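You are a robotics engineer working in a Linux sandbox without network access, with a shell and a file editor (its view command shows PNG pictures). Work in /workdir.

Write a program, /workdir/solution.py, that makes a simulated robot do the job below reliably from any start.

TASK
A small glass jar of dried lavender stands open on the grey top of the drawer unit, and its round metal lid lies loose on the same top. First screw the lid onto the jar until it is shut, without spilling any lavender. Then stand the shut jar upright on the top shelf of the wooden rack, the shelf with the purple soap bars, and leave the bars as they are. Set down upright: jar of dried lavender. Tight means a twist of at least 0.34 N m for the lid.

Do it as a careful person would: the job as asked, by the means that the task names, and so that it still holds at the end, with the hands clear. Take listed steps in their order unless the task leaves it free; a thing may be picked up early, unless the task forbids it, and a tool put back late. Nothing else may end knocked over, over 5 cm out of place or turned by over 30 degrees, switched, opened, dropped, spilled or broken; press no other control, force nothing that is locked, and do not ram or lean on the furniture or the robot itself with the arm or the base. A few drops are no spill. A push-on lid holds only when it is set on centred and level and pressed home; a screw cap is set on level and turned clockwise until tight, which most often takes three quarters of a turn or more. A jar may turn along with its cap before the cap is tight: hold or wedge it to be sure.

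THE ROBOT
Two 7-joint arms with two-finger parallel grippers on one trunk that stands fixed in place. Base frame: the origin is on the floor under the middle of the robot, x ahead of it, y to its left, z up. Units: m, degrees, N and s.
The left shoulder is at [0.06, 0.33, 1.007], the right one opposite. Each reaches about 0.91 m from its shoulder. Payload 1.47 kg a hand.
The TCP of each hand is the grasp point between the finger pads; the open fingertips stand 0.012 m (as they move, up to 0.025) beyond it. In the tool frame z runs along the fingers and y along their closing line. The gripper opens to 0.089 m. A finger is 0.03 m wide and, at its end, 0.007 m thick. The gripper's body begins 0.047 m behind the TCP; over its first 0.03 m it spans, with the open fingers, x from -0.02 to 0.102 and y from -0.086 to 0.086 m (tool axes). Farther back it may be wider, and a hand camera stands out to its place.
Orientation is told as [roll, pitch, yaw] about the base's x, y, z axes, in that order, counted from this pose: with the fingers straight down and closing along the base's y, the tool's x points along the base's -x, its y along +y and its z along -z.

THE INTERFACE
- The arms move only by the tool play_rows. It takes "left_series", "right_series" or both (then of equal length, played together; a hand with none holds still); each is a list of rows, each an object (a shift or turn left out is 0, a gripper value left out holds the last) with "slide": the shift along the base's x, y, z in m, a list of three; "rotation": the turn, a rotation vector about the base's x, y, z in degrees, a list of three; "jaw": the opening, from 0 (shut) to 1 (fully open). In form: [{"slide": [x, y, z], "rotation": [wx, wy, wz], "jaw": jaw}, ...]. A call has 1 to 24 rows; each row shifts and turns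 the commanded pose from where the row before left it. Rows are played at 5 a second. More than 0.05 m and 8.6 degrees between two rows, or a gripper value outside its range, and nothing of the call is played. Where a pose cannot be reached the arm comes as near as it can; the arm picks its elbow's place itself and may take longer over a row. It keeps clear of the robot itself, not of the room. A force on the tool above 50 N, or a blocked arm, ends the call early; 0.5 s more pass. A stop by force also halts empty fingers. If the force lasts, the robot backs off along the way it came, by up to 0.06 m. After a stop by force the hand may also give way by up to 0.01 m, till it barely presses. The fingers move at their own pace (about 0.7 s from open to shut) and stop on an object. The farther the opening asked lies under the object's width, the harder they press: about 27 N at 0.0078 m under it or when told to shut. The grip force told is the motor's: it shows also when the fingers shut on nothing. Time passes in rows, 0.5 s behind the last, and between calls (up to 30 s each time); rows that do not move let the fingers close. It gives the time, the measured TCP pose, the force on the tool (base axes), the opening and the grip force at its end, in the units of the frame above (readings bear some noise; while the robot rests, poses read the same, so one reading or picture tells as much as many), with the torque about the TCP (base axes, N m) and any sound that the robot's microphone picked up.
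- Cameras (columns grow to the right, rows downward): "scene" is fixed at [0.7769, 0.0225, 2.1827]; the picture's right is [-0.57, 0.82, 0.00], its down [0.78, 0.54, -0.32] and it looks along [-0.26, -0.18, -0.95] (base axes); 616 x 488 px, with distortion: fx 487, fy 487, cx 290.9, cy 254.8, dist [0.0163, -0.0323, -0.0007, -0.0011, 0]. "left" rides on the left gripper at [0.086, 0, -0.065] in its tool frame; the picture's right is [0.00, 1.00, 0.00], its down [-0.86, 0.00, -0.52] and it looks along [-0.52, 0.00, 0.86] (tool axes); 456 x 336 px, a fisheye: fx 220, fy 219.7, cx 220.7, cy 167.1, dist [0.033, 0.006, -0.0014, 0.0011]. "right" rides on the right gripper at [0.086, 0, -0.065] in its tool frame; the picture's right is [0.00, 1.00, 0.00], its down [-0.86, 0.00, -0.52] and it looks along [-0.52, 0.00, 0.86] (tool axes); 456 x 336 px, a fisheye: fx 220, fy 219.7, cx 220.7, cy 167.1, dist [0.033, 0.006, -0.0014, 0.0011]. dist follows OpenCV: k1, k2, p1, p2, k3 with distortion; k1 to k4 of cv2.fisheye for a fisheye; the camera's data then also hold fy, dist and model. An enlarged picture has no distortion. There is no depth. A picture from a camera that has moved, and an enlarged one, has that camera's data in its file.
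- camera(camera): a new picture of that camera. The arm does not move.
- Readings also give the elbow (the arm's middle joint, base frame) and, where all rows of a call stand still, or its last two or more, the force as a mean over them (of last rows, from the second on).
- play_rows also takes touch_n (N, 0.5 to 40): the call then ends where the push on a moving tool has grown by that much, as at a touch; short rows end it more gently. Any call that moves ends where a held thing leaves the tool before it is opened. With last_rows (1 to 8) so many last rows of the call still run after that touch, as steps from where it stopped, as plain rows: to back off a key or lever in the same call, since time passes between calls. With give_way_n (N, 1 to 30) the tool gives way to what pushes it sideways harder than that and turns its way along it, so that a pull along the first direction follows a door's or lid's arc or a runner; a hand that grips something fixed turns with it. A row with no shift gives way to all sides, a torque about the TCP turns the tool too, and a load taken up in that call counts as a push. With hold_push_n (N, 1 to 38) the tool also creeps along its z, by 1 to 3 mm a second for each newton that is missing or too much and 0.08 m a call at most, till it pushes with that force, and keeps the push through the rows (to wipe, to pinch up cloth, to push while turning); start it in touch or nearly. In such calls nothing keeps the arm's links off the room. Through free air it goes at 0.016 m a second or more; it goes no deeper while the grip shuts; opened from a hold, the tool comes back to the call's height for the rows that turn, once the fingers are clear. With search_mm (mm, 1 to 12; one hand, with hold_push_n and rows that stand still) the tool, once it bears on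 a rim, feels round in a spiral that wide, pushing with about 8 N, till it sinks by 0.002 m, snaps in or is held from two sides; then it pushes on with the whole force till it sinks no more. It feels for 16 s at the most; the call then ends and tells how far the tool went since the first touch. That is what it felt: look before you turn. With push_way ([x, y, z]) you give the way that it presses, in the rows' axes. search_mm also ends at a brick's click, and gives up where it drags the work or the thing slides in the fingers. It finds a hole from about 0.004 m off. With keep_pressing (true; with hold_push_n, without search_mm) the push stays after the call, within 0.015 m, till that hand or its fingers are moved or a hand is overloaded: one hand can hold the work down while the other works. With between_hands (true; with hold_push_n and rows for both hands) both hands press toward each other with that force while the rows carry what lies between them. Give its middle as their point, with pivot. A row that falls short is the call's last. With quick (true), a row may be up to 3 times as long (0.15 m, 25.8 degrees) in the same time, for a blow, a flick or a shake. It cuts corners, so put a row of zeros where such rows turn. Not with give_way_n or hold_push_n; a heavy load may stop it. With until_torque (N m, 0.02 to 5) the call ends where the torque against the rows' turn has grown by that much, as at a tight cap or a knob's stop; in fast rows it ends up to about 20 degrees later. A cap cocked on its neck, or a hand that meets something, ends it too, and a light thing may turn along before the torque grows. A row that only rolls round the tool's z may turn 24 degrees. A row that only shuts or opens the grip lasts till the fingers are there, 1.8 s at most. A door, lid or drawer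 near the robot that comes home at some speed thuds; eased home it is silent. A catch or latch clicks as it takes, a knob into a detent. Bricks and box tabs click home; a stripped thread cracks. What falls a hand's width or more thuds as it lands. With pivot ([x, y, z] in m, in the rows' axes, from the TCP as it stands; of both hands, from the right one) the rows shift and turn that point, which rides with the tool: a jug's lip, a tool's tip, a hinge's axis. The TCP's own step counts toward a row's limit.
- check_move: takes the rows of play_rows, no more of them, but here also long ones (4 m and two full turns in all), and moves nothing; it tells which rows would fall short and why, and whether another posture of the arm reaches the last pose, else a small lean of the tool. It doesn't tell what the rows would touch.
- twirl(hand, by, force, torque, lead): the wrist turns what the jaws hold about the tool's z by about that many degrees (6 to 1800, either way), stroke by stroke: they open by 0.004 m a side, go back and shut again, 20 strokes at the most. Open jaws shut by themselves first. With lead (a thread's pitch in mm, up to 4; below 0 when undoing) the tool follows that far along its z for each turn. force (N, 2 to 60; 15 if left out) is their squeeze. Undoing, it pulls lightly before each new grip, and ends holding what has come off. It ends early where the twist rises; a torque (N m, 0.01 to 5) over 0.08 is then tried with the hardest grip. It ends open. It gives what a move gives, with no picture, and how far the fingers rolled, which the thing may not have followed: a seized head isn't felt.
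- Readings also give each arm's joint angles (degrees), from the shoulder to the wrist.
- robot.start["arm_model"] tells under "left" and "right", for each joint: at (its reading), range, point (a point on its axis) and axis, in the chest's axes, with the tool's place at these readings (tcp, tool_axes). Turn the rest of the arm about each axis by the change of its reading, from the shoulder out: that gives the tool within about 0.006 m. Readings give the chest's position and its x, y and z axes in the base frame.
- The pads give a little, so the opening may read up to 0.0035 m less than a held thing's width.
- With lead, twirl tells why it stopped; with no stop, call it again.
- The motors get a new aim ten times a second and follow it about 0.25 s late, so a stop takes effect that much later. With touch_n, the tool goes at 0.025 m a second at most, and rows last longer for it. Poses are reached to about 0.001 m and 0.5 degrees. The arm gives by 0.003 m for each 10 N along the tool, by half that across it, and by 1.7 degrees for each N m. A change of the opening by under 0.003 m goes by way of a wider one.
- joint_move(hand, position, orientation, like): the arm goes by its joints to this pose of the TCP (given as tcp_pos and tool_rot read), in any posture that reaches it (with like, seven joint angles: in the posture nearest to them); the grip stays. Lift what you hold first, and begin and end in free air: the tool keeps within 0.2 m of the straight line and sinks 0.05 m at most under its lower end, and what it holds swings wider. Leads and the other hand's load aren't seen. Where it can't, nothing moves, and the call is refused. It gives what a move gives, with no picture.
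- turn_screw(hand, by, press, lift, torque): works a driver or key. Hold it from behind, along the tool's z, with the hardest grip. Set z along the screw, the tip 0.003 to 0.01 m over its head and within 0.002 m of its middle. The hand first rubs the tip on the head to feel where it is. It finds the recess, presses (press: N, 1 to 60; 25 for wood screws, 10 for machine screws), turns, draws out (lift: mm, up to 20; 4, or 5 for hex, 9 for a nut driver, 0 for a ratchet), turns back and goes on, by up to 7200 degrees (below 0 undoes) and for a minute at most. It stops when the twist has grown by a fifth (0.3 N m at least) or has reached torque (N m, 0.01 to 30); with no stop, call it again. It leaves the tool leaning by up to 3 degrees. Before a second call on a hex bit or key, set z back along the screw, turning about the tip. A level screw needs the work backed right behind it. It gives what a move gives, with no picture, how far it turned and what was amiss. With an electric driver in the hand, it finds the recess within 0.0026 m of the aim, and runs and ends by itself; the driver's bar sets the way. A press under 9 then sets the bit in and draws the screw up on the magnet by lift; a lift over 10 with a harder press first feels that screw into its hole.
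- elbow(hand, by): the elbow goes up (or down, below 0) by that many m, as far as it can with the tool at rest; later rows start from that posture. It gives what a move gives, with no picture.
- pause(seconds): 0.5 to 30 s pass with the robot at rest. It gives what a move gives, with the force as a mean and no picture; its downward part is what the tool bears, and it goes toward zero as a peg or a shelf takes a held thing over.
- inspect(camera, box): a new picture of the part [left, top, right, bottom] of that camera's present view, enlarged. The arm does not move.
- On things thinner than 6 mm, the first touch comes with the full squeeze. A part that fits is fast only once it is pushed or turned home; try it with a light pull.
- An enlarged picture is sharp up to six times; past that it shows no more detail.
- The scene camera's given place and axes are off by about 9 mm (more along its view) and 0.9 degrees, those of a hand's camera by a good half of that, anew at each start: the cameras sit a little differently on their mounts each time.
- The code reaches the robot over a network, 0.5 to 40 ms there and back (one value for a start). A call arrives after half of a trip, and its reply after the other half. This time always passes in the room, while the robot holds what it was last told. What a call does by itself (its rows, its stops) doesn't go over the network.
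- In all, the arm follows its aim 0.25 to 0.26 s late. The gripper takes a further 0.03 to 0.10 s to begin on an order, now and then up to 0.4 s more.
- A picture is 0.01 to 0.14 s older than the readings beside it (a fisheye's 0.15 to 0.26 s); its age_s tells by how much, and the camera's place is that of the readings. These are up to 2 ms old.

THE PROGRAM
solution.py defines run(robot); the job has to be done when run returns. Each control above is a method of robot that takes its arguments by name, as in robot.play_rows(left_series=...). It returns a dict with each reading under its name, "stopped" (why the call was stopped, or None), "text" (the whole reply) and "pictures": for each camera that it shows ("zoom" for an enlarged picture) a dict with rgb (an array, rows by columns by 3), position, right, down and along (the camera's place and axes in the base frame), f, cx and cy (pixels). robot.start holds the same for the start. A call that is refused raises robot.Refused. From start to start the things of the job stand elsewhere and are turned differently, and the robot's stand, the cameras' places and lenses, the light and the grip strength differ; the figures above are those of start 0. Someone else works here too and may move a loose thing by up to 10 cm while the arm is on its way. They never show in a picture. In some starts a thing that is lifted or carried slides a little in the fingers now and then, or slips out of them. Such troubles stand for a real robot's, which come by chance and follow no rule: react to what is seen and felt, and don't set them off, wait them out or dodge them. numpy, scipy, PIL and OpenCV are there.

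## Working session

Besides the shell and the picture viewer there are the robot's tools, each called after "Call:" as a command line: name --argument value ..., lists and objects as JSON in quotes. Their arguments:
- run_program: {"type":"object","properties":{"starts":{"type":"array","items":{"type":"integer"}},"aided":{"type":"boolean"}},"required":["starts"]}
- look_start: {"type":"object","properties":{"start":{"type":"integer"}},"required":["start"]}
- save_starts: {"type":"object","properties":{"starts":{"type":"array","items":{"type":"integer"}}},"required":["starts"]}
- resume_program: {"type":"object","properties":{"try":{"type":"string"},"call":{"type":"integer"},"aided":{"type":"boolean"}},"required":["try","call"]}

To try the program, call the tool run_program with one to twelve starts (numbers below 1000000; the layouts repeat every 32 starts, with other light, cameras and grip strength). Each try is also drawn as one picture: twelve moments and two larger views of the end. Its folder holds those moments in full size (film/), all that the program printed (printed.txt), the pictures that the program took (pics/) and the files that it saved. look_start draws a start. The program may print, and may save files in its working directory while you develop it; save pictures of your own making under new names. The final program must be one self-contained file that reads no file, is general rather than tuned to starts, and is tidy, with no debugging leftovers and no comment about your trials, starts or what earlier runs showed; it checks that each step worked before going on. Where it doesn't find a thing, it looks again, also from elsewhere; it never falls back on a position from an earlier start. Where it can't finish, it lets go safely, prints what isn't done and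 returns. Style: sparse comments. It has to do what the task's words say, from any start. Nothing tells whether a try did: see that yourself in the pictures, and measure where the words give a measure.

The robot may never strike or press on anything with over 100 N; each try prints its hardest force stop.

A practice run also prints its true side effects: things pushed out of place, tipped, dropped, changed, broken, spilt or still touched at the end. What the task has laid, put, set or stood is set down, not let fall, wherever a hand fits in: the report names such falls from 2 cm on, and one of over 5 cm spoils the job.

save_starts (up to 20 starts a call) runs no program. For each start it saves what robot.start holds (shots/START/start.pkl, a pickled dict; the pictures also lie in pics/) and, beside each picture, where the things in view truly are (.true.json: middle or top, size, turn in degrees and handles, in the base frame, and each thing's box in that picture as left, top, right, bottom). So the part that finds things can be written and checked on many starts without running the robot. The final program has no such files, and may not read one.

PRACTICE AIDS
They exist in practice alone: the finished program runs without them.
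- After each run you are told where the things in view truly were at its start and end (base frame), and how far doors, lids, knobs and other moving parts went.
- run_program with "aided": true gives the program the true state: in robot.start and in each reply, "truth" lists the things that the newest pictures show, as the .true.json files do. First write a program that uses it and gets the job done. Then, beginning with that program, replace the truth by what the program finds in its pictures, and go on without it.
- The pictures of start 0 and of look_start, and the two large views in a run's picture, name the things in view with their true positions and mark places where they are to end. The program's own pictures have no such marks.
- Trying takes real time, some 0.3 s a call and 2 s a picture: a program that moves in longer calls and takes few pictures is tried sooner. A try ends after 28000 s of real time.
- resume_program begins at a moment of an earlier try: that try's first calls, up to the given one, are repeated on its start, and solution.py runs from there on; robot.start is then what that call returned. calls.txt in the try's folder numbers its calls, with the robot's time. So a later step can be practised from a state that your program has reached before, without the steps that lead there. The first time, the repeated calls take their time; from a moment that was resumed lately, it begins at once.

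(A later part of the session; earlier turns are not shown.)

```bash
cd /workdir; sed -n 420,760p solution.py
```

```text
        return self.play([row] * count + STILL, **options)

    def settle(self, position):
        for _ in range(2):
            if np.linalg.norm(position - self.position) > 0.0009:
                self.move(position)
        if np.linalg.norm(position - self.position) > 0.003:
            raise Setback(f'the {self.side} hand did not get to its place')

    def approach(self, position, axes):
        if self.move(position, axes, step=0.005, touch_n=4):
            raise Setback(f'the {self.side} hand met something on its way in')
        self.settle(position)

    def lower(self, lowest, force=2):
        if not self.move(point(self.position, lowest), step=0.003, touch_n=force):
            raise Setback(f'the {self.side} hand felt nothing to set its load on')

    def rise(self, z):
        if self.position[2] < z - 0.004:
            self.move(point(self.position, z), step=0.015)

    def open(self, opening=FULL_OPEN):
        self.play([{'jaw': opening / FULL_OPEN}] + STILL)

    def release(self, clear_z):
        """Opens only a little and rises straight, so that the fingers drag nothing along."""
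        self.open(min(self.read('grip_width') + 0.012, FULL_OPEN))
        self.rise(clear_z)

    def grip(self, kind):
        self.play([{'jaw': 0}] + STILL)
        self.check(kind)

    def jump(self, position, axes):
        angles = self.arm.solve(position, axes)
        if angles is None:
            raise Setback(f'a pose is out of reach for the {self.side} arm')
        orientation = Rotation.from_matrix(axes @ TOOL_ZERO).as_euler('xyz', degrees=True)
        stopped = self.link.call('joint_move', hand=self.side, position=position.tolist(),
                                 orientation=orientation.tolist(), like=angles.tolist())['stopped']
        if stopped:
            raise Setback(f'the {self.side} arm was stopped: {stopped}')

    def swing(self, position, dip, carrying=None):
        """Goes round the shoulder in short joint moves, which keep the elbow up and off the room."""
        start, end = (np.array([self.heading(place), apart(place, self.shoulder), place[2], slope])
                      for place, slope in ((self.position, self.dip), (position, dip)))
        turn, out, up, tilt = abs(end - start)
        count = int(max(turn / 12, np.hypot(out, up) / 0.08, tilt / 15)) + 1
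        for heading, radius, z, slope in np.linspace(start, end, count + 1)[1:]:
            self.jump(self.around(heading, radius, z), frame(heading, slope))
            if carrying:
                self.check(carrying)


# The job

class Job:
    def __init__(self, robot):
        self.link = Link(robot)
        self.left, self.right = Hand(self.link, 'left'), Hand(self.link, 'right')
        self.lens_error = dict.fromkeys(TOP_Z, np.zeros(3))
        self.scene_error = np.zeros(3)
        self.places, self.failed, self.doubted, self.way_back = {}, [], [], []
        self.table = self.shelf_place = None
        self.left_ready = self.right_ready = self.calibrated = False
        self.inverted = self.capped = self.tight = self.released = False
        self.turned = self.twist = 0

    # Resting places

    def park_left(self):
        left = self.left
        home = left.around(0, 0.3, TABLE_Z + 0.31)
        if not self.left_ready:
            left.jump(home, frame(-90))
            left.jump(home, frame(0))
            self.left_ready = True
        elif np.linalg.norm(left.position - home) > 0.01:
            left.rise(TRAVEL_Z + 0.03)
            left.move(home, frame(0))
            if abs(left.read('joint angles')[2]) > 20:
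                left.jump(home, frame(0))

    def ready_right(self):
        right = self.right
        if not self.right_ready:
            right.move(right.around(RIGHT_LANE, 0.37, TABLE_Z + 0.3))
            right.jump(right.around(RIGHT_LANE, 0.37, TABLE_Z + 0.25), frame(RIGHT_LANE))
            self.right_ready = True

    def withdraw_right(self):
        right, heading = self.right, self.right.heading(self.right.position)
        right.open()
        right.move(right.position - 0.08 * level(heading) + 0.02 * UP, step=0.01)
        right.swing(right.around(heading, 0.45, TABLE_Z + 0.18), 20)

    def park_right(self):
        right = self.right
        if not self.right_ready:
            return
        if right.position[2] > SHELF_Z:
            right.rise(SHELF_Z + 0.11)
            right.move(right.position - 0.06 * right.axes[:, 2], step=0.01)
            right.swing(right.around(RIGHT_LANE, 0.45, right.position[2]), 50)
        elif right.dip < 15:
            self.withdraw_right()
        else:
            right.rise(TRAVEL_Z)
        right.swing(right.around(RIGHT_LANE, 0.37, TABLE_Z + 0.25), 90)
        right.move(right.around(RIGHT_LANE, 0.37, TABLE_Z + 0.3), TOOL_ZERO)
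        right.move(right.rest)
        self.right_ready = False

    # Looking

    def scene(self):
        self.park_left()
        return shifted(self.link.picture('scene'), self.scene_error)

    def overviews(self, scene):
        yield scene
        yield self.scene()
        for place in ((0.48, 0.2), (0.5, 0.03), (0.66, 0.12)):
            self.left.rise(TRAVEL_Z + 0.06)
            self.left.move(point(place, TABLE_Z + 0.27), frame(self.left.heading(place), 60))
            yield self.link.picture('left')

    def view_pose(self, kind, target, roll, wide):
        """A pose that has the target ahead of the left camera, as steeply as the arm allows."""
        ahead = self.left.lens + self.lens_error[kind] + ([-0.08, 0, 0.22] if wide else [-0.01, 0, VIEW_RANGE[kind]])
        for dip in range(70 if wide else 90, 40, -10):
            axes = frame(self.left.heading(target), dip, 0 if wide else roll)
            if self.left.reaches(target - axes @ ahead, axes):
                return target - axes @ ahead, axes
        raise Setback(f'the {kind} is too far off to be looked at')

    def sight(self, kind, guess, roll=0, wide=False):
        """Looks down on the thing; gives its middle and, from its size, how much nearer it is than thought."""
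        top = TOP_Z[kind]
        for _ in range(5):
            self.left.rise(TRAVEL_Z)
            self.left.move(*self.view_pose(kind, point(guess, top), roll, wide))
            correction = self.left.axes @ self.lens_error[kind]
            cam = shifted(self.link.picture('left'), correction)
            found = spot(kind, cam, self.table, guess)
            if found is None:
                if wide:
                    break
                wide = True
                continue
            centred = not wide and apart(found, guess) < 0.009
            guess, wide = found, False
            if centred:
                pixel, half = project(cam, point(found, top))[0], cam['f'] * 0.042 / VIEW_RANGE[kind]
                box = np.clip([pixel - half, pixel + half], 0, cam['rgb'].shape[1::-1]).astype(int)
                zoom = self.link.call('inspect', camera='left', box=box.ravel().tolist())['pictures']['zoom']
                zoom = shifted(zoom, correction)
                middle, radius, strength = fit_circle(kind, zoom, found)
                if strength > OUTLINE_STRENGTH[kind]:
                    if kind == 'lid':
                        self.inverted = shows_hollow(zoom, middle)
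                    return middle, VIEW_RANGE[kind] * (1 - OUTLINE_R[kind] / radius)
        raise Setback(f'the {kind} was not found by the hand camera')

    def locate(self, kind, scene):
        for cam in self.overviews(scene):
            guess = spot(kind, cam, self.table)
            if guess is not None:
                with suppress(Setback):
                    return self.sight(kind, guess, wide=True)[0]
        return None

    def calibrate(self, kind, guess, rolls):
        """Finds the thing, and how the left camera sits on its mount, from three rolled views."""
        rows, seen, nearer = [], [], []
        for roll in rolls:
            guess, excess = self.sight(kind, guess, roll=roll)
            nearer.append(excess)
            axes = self.left.axes
            effect = axes[:2, :2] - np.outer(axes[:2, 2], axes[2, :2]) / axes[2, 2]
            rows.append(np.hstack([np.eye(2), -effect]))
            seen.append(guess)
        rows, seen = np.vstack(rows), np.hstack(seen)
        solution = np.linalg.lstsq(rows, seen, rcond=None)[0]
        if abs(rows @ solution - seen).max() > 0.001:
            raise Setback(f'the {kind} did not stay put while it was measured')
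        self.lens_error[kind] = self.lens_error[kind] + point(solution[2:], np.median(nearer))
        return solution[:2]

    def find_things(self):
        scene = self.scene()
        order = ['cap'] if self.tight else ['cap', 'lid'] if self.capped else ['lid', 'cap'] if self.table else ['lid']
        for kind in order:
            lid = self.locate(kind, scene)
            if lid is not None:
                break
        else:
            raise Setback('the lid was not found')
        self.capped = kind == 'cap'
        if self.capped:
            return {'jar': lid}
        if not self.calibrated:
            lid = self.calibrate('lid', lid, (-45, 45, 0))
            error = self.lens_error['lid']
            self.lens_error.update(cap=error, jar=error * (0.85, 0.85, 1))
            self.calibrated = True
        jar = self.locate('jar', scene)
        if jar is None:
            raise Setback('the jar was not found')
        self.turned = 0
        return {'lid': lid, 'jar': jar}

    def survey(self):
        """Measures jar and lid, then lines the scene camera up with them and maps top and shelf."""
        self.places = self.find_things()
        cam = self.scene()
        seen = {kind: spot('cap' if self.capped else kind, cam, self.table) for kind in self.places}
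        errors = [self.places[kind] - place for kind, place in seen.items() if place is not None]
        if errors and apart(errors[0], errors[-1]) > 0.02:
            raise Setback('something was moved while it was measured')
        if errors and (self.table is None or len(errors) == 2):
            self.scene_error = self.scene_error + point(errors[0], 0)
            cam = shifted(cam, point(errors[0], 0))
        self.table = Table(cam, self.places)
        self.look_at_shelf(cam)
        if self.shelf_place is None:
            self.look_at_shelf_closely()

    def look_at_shelf(self, scene):
        nearer = (SHELF_Z - TABLE_Z) / (scene['position'][2] - TABLE_Z)
        place = spot_on_shelf(shifted(scene, -0.6 * nearer * self.scene_error))
        if place is not None:
            self.shelf_place = place

    def look_at_shelf_closely(self):
        self.ready_right()
        lookout = point((self.table.edge + 0.06, self.right.shoulder[1] + 0.07), SHELF_Z + 0.17)
        self.right.swing(self.right.around(RIGHT_LANE, 0.42, lookout[2]), 35)
        self.right.swing(lookout, 35)
        self.shelf_place = spot_on_shelf(self.link.picture('right'))
        self.park_right()
        if self.shelf_place is None:
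            raise Setback('no free place was seen on the top shelf')

    # Fetching

    def grasp_axes(self, kind, dips):
        """The reachable grasp with the most room round fingers, knuckles and camera."""
        place = self.places[kind]
        failed = [closing for at, closing in self.failed if apart(at, place) < 0.015]
        outline = np.array([[0, 0.045, 0], [0, -0.045, 0], [0, 0.075, -0.05], [0, -0.075, -0.05],
                            [0.06, 0, -0.06], [0.1, 0.02, -0.06], [0.1, -0.02, -0.06]])
        options = []
        for dip in dips:
            limit = 90 if dip == 90 else 45
            for turn in range(-limit, limit + 1, 15):
                axes = frame(self.left.heading(place) + turn, dip)
                room = np.minimum(self.table.room(point(place, 0) + outline @ axes.T, kind), 0.03)
                merit = room @ [3, 3, 1, 1, 0.5, 0.5, 0.5] - 1e-4 * abs(turn) - 8e-4 * (90 - dip)
                options.append((merit - 0.1 * sum((axes[:, 1] @ closing) ** 8 for closing in failed), axes))
        for _, axes in sorted(options, key=lambda option: -option[0]):
            if self.left.reaches(point(place, TRAVEL_Z), axes):
                return axes
        return None

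    def confirm_jar(self, hand):
        """A last look before the fingers go down. A place measured anew after a doubt is trusted."""
        place = self.places['jar']
        seen = spot('cap' if self.capped else 'jar', self.link.picture(hand.side), self.table, place)
        if seen is not None and apart(seen, place) > 0.025 and all(apart(at, place) > 0.01 for at in self.doubted):
            self.doubted.append(place)
            raise Setback('the jar is no longer where it was')

    def take(self, kind, axes):
        """Grips the thing from above and returns where its middle lies from the TCP."""
        place, left = self.places[kind], self.left
        if kind == 'lid':
            grasp = point(place, TABLE_Z + 0.003 + 0.015 * axes[2, 0]) - FINGERTIP * axes[:, 2]
        else:
            grasp = point(place, TABLE_Z + 0.07)
        left.rise(TRAVEL_Z)
        left.move(point(grasp, TRAVEL_Z), axes, opening=OPENING[kind])
        left.settle(point(grasp, TRAVEL_Z))
        if kind == 'jar' and not self.capped:
            self.confirm_jar(left)
        self.failed.append((place, axes[:, 1]))
        left.approach(grasp, axes)
        left.grip(kind)
        self.failed.pop()
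        offset = point(place - left.position[:2], 0)
        return offset - axes[:, 1] * (offset @ axes[:, 1])

    def work_place(self):
        """Near the front edge, where the right wrist can hang below the top while it holds the jar."""
        jar, edge = self.places['jar'], self.table.edge
        options = [np.array([edge + WORK_INSET, y]) for y in np.arange(0.08, 0.25, 0.01)]
        if abs(jar[0] - edge - WORK_INSET) < 0.01 and 0.07 < jar[1] < 0.25:
            options.append(jar)

        def merit(place):
            lane = track([place, place - 0.06 * level(self.right.heading(place))[:2]])
            room = min(self.table.room(lane, 'jar').min(), 0.08)
            return room - 0.02 * apart(place, jar) + 0.005 * (place is jar)
        return max(options, key=merit)

    def lid_place(self):
        """A bare place that the left hand reaches with its fingers straight down."""
        plan = self.table.plan
        room = self.table.room(np.stack([plan.x, plan.y], -1), 'lid')
        score = np.minimum(room, 0.09) - 0.05 * plan.away(self.places['lid'])
        score[(plan.away(self.left.shoulder) > 0.635) | (plan.x < self.table.edge + 0.04)] = -1
        return plan.best(score)

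    def route(self, kind, goal):
        """A corner to go by on the way to the goal, and whether that way is clear."""
        start, shoulder = self.places[kind], self.left.shoulder
        steps = np.arange(-0.12, 0.13, 0.02)
        corners = [(start + goal) / 2 + (x, y) for x in steps for y in steps]
        corners = [corner for corner in corners if corner[0] >= min(start[0], goal[0])
                   and apart(corner, shoulder) <= max(apart(start, shoulder), apart(goal, shoulder))]

        def room(corner):
            return np.minimum(self.table.room(track([start, corner, goal]), kind), RADIUS[kind] + 0.015)
        corner = max([goal, *corners], key=lambda c: room(c).min() + room(c).mean()
                     - 0.02 * (apart(start, c) + apart(c, goal)))
        along = room(corner)
        return corner, along.min() > min(along[0], along[-1], RADIUS[kind]) - 0.002

    def shift(self, kind, goal):
        """Moves the thing to the goal, low enough that nothing would spill if it slipped."""
        left, axes = self.left, self.grasp_axes(kind, (90, 80, 70, 60))
        if axes is None:
            raise Setback(f'the {kind} is out of reach')
        corner, clear = self.route(kind, goal)
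        offset = self.take(kind, axes)
        rest = left.position[2]
        height = rest + (0.008 if clear else 0.035)
        left.move(point(left.position, height), step=0.005)
        for place in (corner, goal):
```

```bash
cd /workdir; sed -n 760,1070p solution.py
```

```text
        for place in (corner, goal):
            left.check(kind)
            if left.move(point(place, height) - offset, axes, step=0.012, touch_n=2.5):
                raise Setback(f'the {kind} slipped or touched something while it was carried')
        left.check(kind)
        left.lower(rest - 0.008)
        left.release(TRAVEL_Z)
        self.places[kind] = goal

    def turning_place(self):
        """A place and a heading with room and reach for the left hand to lean both ways."""
        options = []
        for x, y, turn in product(np.arange(0.07, 0.28, 0.02), np.arange(0.04, 0.24, 0.02), (-90, -75, -60, 60, 75)):
            place = np.array([self.table.edge + x, y])
            heading = self.left.heading(place) + turn
            along = level(heading)[:2]
            hand, forearm = (track([place - back * along, place + 0.08 * along]) for back in (0.09, 0.28))
            room = np.minimum(self.table.room(hand, 'lid'), 0.09)
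            if room.min() > 0.04 and min(apart(part, self.places['jar']) for part in forearm) > 0.13:
                options.append((room.min() + room.mean() - 0.02 * apart(place, self.places['lid']), place, heading))
        for _, place, heading in sorted(options, key=lambda option: -option[0]):
            ahead = point(place, TABLE_Z + 0.1) + 0.04 * level(heading)
            if all(self.left.reaches(ahead, frame(heading, dip)) for dip in (STEEP, 70, FLAT)):
                return place, heading
        raise Setback('there is no room to turn the lid over')

    def tip_lid(self, flat):
        left = self.left
        left.grip('lid')
        left.rise(TABLE_Z + 0.06)
        left.move(left.position, flat)
        left.check('lid')
        left.lower(TABLE_Z + 0.008, force=1.5)
        left.open(0.066)

    def turn_lid_over(self):
        """Tips the lid onto its edge, takes a new grip with the pads kept beside it, and tips it on."""
        left, (place, heading) = self.left, self.turning_place()
        if apart(place, self.places['lid']) > 0.005:
            self.shift('lid', place)
            place, _ = self.sight('lid', place)
        steep, flat = frame(heading, STEEP), frame(heading, FLAT)
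        # The lid's middle in tool axes for either grip: the fingers just clear the top while the lid lies flat.
        first, second = ([0.015 * side, 0, FINGERTIP] + axes.T @ (0.0045 * UP - 0.008 * level(heading))
                         for axes, side in ((steep, 1), (flat, -1)))
        grasp = point(place, TABLE_Z + LID_H / 2) - steep @ first
        left.move(point(grasp, TRAVEL_Z), steep, opening=OPENING['lid'])
        left.approach(grasp, steep)
        self.tip_lid(flat)
        middle = left.position + flat @ first
        for dip, held in zip(np.linspace(FLAT, STEEP, 5)[1:], np.linspace(first, second, 5)[1:]):
            left.move(middle - frame(heading, dip) @ held, frame(heading, dip))
        self.tip_lid(flat)
        middle = left.position + flat @ second
        left.rise(TRAVEL_Z)
        left.move(left.position, frame(heading))
        self.places['lid'], _ = self.sight('lid', middle[:2])

    def arrange(self):
        """Gets the jar to where the right hand can hold it, and the lid top up and within upright reach."""
        goal = self.work_place()
        if goal is not self.places['jar']:
            self.shift('jar', goal)
        if self.capped:
            self.places['jar'], _ = self.sight('cap', goal)
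        else:
            self.places['jar'] = self.calibrate('jar', goal, (0, SIDE_ROLL / 2, SIDE_ROLL))
        if apart(self.places['jar'], goal) > 0.01:
            raise Setback('the jar is not at the work place')
        if not self.capped and self.inverted:
            self.turn_lid_over()
        if not self.capped and self.grasp_axes('lid', (90,)) is None:
            self.shift('lid', self.lid_place())

    # Shutting

    def set_lid(self):
        left, expected = self.left, self.places['jar']
        self.places['lid'], _ = self.sight('lid', self.places['lid'])
        axes = self.grasp_axes('lid', (90,))
        if axes is None or self.inverted:
            raise Setback('the lid does not lie ready to be picked up')
        offset = axes.T @ self.take('lid', axes)
        rim_z = left.position[2] + JAR_H
        left.rise(TRAVEL_Z)
        left.check('lid')
        self.places['jar'], _ = self.sight('jar', expected, roll=SIDE_ROLL)
        if apart(self.places['jar'], expected) > 0.01:
            raise Setback('the jar has been moved')
        axes = frame(self.right.heading(expected))
        over = point(self.places['jar'], rim_z) - axes @ offset
        for z in (TRAVEL_Z, rim_z + 0.012, rim_z + 0.007):
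            left.move(point(over, z), axes)
            if np.linalg.norm(point(over, z) - left.position) > 0.01:
                raise Setback('the lid did not get over the jar')
        self.seat(rim_z)
        self.capped = True
        self.places['jar'] = (left.position + axes @ offset)[:2]
        del self.places['lid']

    def seat(self, rim_z):
        """Feels the lid over the neck; it is on when the jar's weight hangs from it."""
        left, lowest = self.left, rim_z - 0.028
        for _ in range(6):
            left.check('lid')
            left.lower(lowest)
            if left.position[2] > rim_z - 0.005:
                left.play(STILL * 2, hold_push_n=2.5)
            if left.position[2] > rim_z - 0.005:
                about_x, about_y, _ = self.torques()[0]
                toward = level(bearing([-about_y, about_x]))
                left.play([{'slide': (0.0003 * toward).tolist()}] * 10 + STILL, hold_push_n=2.5)
                left.move(left.position + 0.002 * UP)
                left.lower(lowest)
            reached = left.position
            left.move(reached + 0.006 * UP, step=0.002)
            if left.load() > JAR_WEIGHT / 2:
                left.lower(lowest)
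                return
            rim_z = min(rim_z, reached[2])  # the lid may have ridden up in the fingers
        raise Setback('the lid did not sit down on the neck')

    def torques(self):
        readings = []
        for _ in range(4):
            self.link.call('pause', seconds=0.5)
            readings.append([self.left.read('ft_torque'), self.right.read('ft_torque')])
        return np.mean(readings, axis=0)

    def hold_jar(self):
        right, jar = self.right, self.places['jar']
        heading = right.heading(jar)
        axes = frame(heading, 8)
        grasp, along = point(jar, TABLE_Z + 0.045) - 0.005 * level(heading), axes[:, 2]
        self.ready_right()
        right.swing(right.around(heading, 0.45, TABLE_Z + 0.18), 20)
        right.swing(grasp - 0.09 * along + 0.02 * UP, 8)
        right.move(grasp - 0.06 * along, axes, opening=FULL_OPEN)
        right.settle(grasp - 0.06 * along)
        right.approach(grasp, axes)
        right.grip('jar')

    def regrip_lid(self):
        left, jar = self.left, self.places['jar']
        grasp, axes = point(jar, TABLE_Z + SHUT_H + 0.006), frame(self.right.heading(jar) + 50)
        left.open(0.072)
        if apart(left.position, jar) > 0.005:
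            left.move(point(jar, TRAVEL_Z), axes)
            left.approach(grasp, axes)
        else:
            left.move(grasp, axes)
            left.settle(grasp)
        left.grip('lid')

    def run_down(self):
        """Turns the lid stroke by stroke, clear of the right hand, until it begins to bind."""
        left, end = self.left, self.right.heading(self.places['jar']) - 50
        for stroke in range(9):
            if stroke or not left.holds('lid'):
                self.regrip_lid()
            begin = bearing(left.axes[:, 0])
            rows = [{'rotation': [0, 0, -5]}] * round((begin - end) / 5)
            snug = left.play(rows, until_torque=0.18, hold_push_n=3)
            self.turned += begin - bearing(left.axes[:, 0])
            self.right.check('jar')
            if snug and self.turned > 120:
                return
        raise Setback('the lid does not run down its thread')

    def tighten(self):
        """Turns on in small steps until both wrists feel enough twist."""
        for _ in range(3):
            self.regrip_lid()
            self.twist = 0
            for _ in range(14):
                self.left.play([{'rotation': [0, 0, -1.5]}] * 2)
                turning, holding = self.torques()
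                self.twist = max(self.twist, (turning[2] - holding[2]) / 2)
                if self.twist > TWIST_AIM:
                    break
            if self.twist > TWIST_ENOUGH:
                return
        raise Setback('the lid did not get tight')

    def screw(self):
        self.hold_jar()
        self.run_down()
        self.tighten()
        self.left.release(TRAVEL_Z)
        self.withdraw_right()
        self.places['jar'], excess = self.sight('cap', self.places['jar'])
        if excess > 0.007:
            raise Setback('the lid stands too high on the jar')
        self.tight = True

    # Shelving

    def ready_to_shelve(self):
        jar, right = self.places['jar'], self.right
        return (self.tight and 0.04 < jar[0] - self.table.edge < 0.17 and 0.07 < jar[1] < 0.25
                and self.table.room([jar], 'jar').min() > 0.06
                and right.reaches(point(jar, TABLE_Z + 0.2), frame(right.heading(jar), 35)))

    def lift_place(self):
        """A bare place well inside the top, so that the glass is not raised over the edge."""
        options = [np.array([self.table.edge + 0.14, y]) for y in (0.10, 0.12, 0.14)]
        return max(options, key=lambda place: self.table.room(track([self.places['jar'], place]), 'jar').mean())

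    def shelve(self):
        right, jar = self.right, self.places['jar']
        self.look_at_shelf(self.scene())
        place, short = self.shelf_place, 0.003
        grasp = point(jar, TABLE_Z + CARRY_H) - short * level(right.heading(jar))
        over = point(place, SHELF_Z + CARRY_H + 0.05) - short * level(right.heading(place))
        beside = point((self.table.edge + WORK_INSET, place[1] + 0.26), over[2])
        entry = grasp + 0.13 * UP
        way = [point(self.lift_place(), grasp[2] + 0.1), beside, over]
        # As steep as the arm allows: a flat hand would lift through a singular posture.
        dip = 59
        while dip > 26 and not all(right.reaches(p + 0.01 * UP, frame(right.heading(p), dip)) for p in (entry, *way)):
            dip -= 3
        self.ready_right()
        right.swing(entry, dip)
        right.move(grasp + 0.065 * UP, opening=FULL_OPEN)
        self.confirm_jar(right)
        right.approach(grasp, frame(right.heading(jar), dip))
        right.grip('jar')
        self.way_back = []
        right.move(way[0], frame(right.heading(way[0]), dip), step=0.01)
        right.check('jar')
        self.way_back = way[:1]
        right.swing(way[1], dip, carrying='jar')
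        self.way_back = way[1::-1]
        right.swing(over, dip)
        if not right.full():
            raise Setback('the jar slipped from the right hand')
        right.lower(SHELF_Z + CARRY_H - 0.015, force=4)
        self.released = True
        right.release(over[2])
        right.move(right.position - 0.07 * level(right.heading(place)) + 0.02 * UP, step=0.01)

    def jar_on_shelf(self):
        return any(shows_jar_on_shelf(self.link.picture(camera), self.shelf_place) for camera in ('scene', 'right'))

    # Setbacks

    def free_left(self):
        left = self.left
        if left.holds('lid') and not self.capped:
            left.rise(TRAVEL_Z)
            self.capped = left.load() > JAR_WEIGHT / 2
            if not self.capped:
                left.move(point(self.lid_place(), TRAVEL_Z), step=0.02)
        if left.full() and not self.right.full():
            with suppress(Setback):
                left.lower(TABLE_Z + 0.018)
        left.release(TRAVEL_Z)
        left.open()
        self.park_left()

    def free_right(self):
        right = self.right
        if right.full() and right.dip > 15:
            if right.position[2] > SHELF_Z:
                right.rise(SHELF_Z + CARRY_H + 0.05)
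            while self.way_back:
                right.swing(self.way_back[0], right.dip)
                del self.way_back[0]
            with suppress(Setback):
                right.lower(TABLE_Z + 0.045, force=3)
            right.release(TRAVEL_Z)
        self.park_right()

    def let_go(self):
        for free in (self.free_left, self.free_right):
            for _ in range(3):
                try:
                    free()
                    break
                except Setback as setback:
                    print(f'While letting go: {setback}.')

    def attempt(self):
        self.survey()
        if not self.ready_to_shelve():
            self.arrange()
        if not self.capped:
            self.set_lid()
        if not self.tight:
            self.screw()
        self.shelve()


def run(robot):
    job = Job(robot)
    done = False
    for _ in range(ATTEMPTS):
        try:
            job.attempt()
        except Setback as setback:
            print(f'Setback: {setback}.')
            job.let_go()
        done = job.tight and job.jar_on_shelf()
        if done or job.released:
            break
    if done:
        print(f'Done: the lid is tight ({job.twist:.2f} N m) and the jar stands on the top shelf.')
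    elif job.tight:
        print('Not done: the lid is tight, but the jar is not seen standing on the top shelf.')
    else:
        print('Not done: the lid is not screwed tight, and the jar is not on the top shelf.')
```

View /workdir/runs/039_start416/film.png

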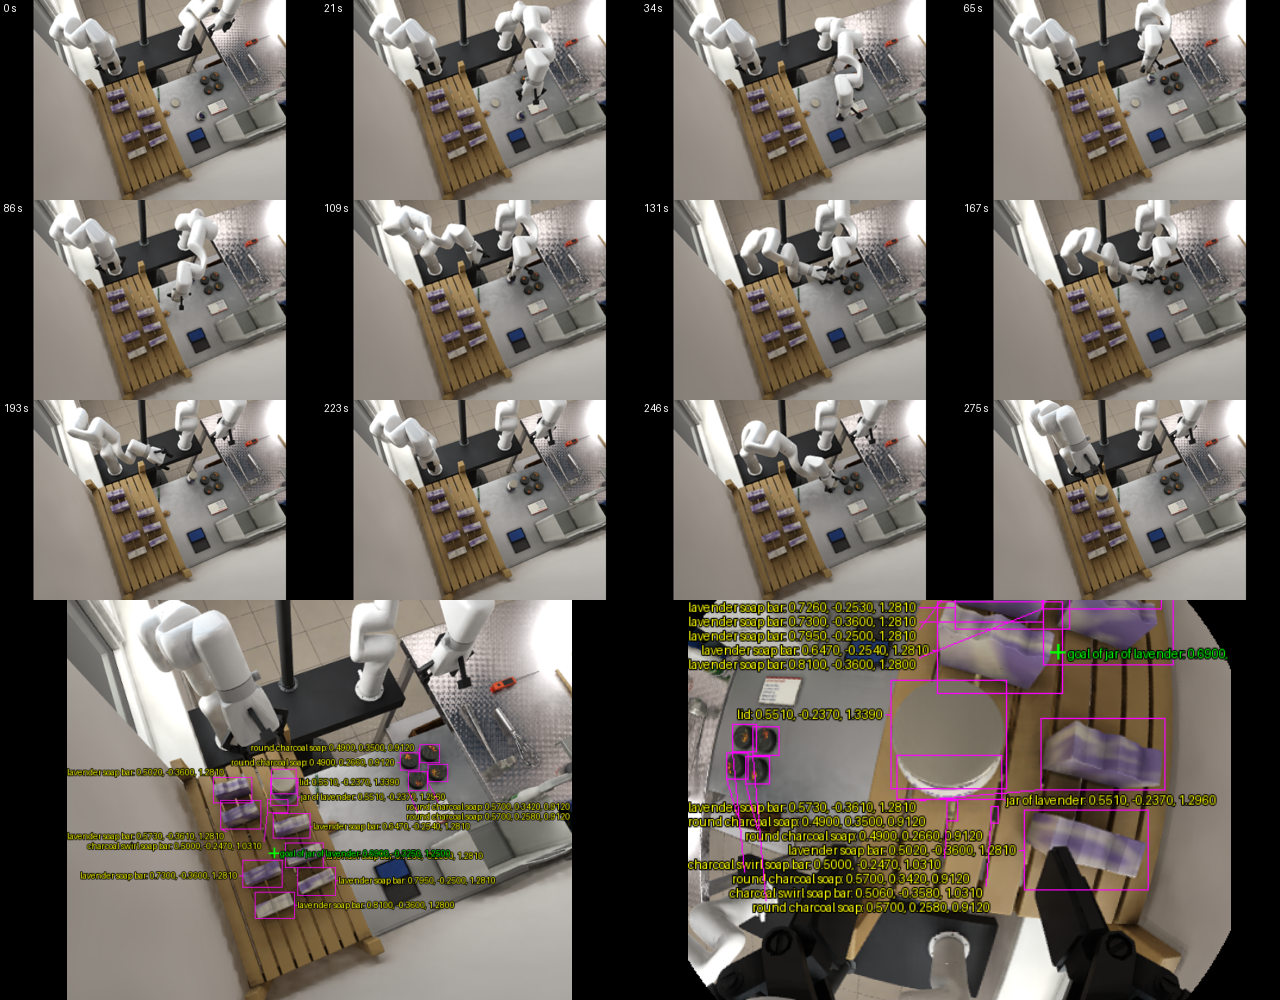

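View /workdir/runs/039_start419/film.png

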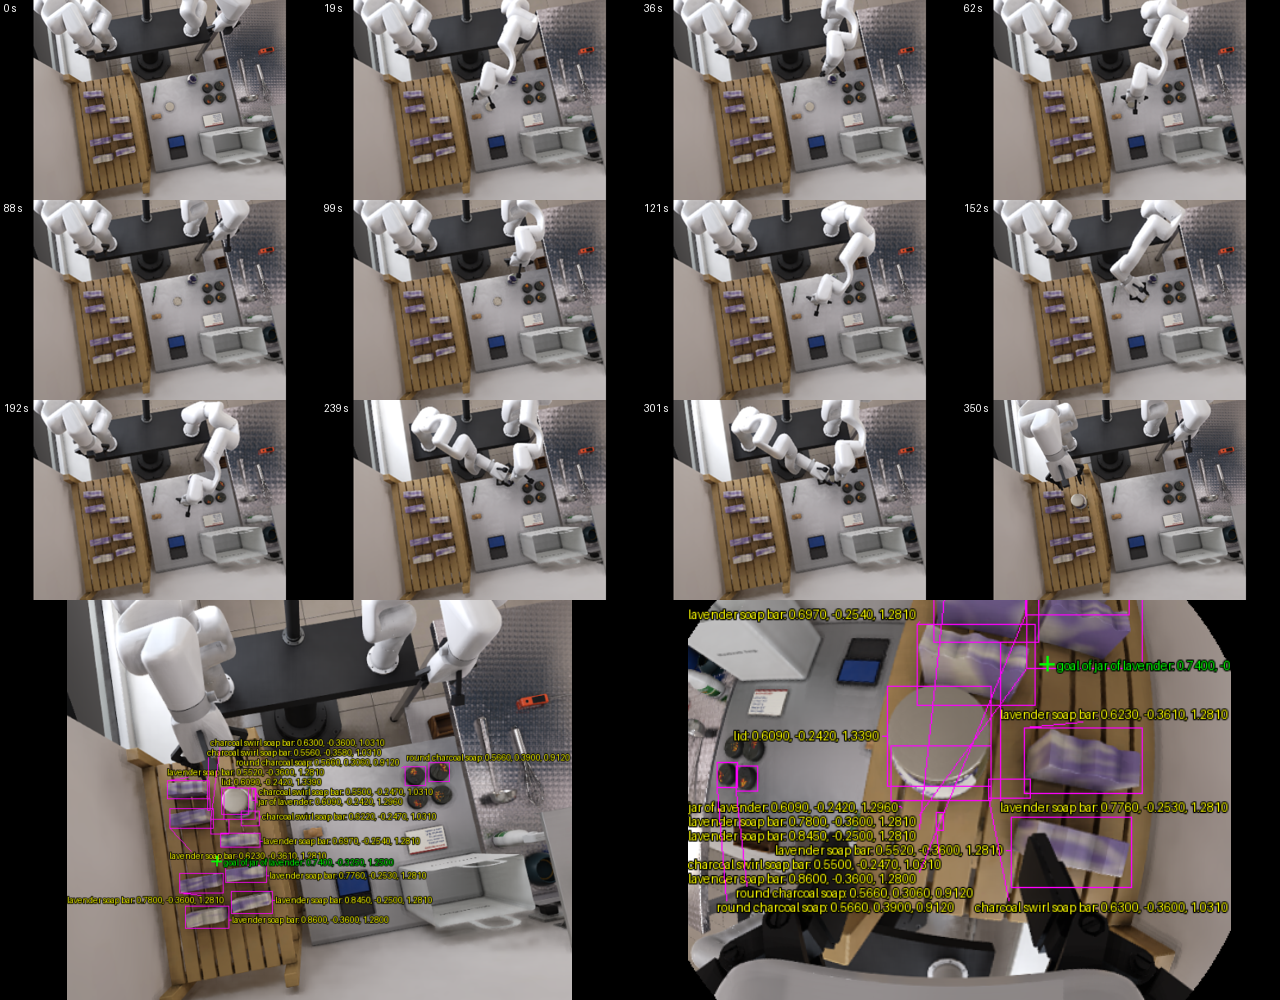

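```bash
cd /workdir/runs; ls 039_start416 039_start419; cat 039_start416/printed.txt; grep -n "left the tool" -B3 -A12 039_start416/calls.txt | cut -c1-200 | head -60
```

```text
039_start416:
calls.txt
film
film.png
pics
printed.txt
solution.py

039_start419:
calls.txt
film
film.png
pics
printed.txt
solution.py
Setback: the right hand was stopped: stopped in row 13 (right hand): the held thing left the tool; the commanded pose is now the measured one.
Done: the lid is tight (0.50 N m) and the jar stands on the top shelf.
```

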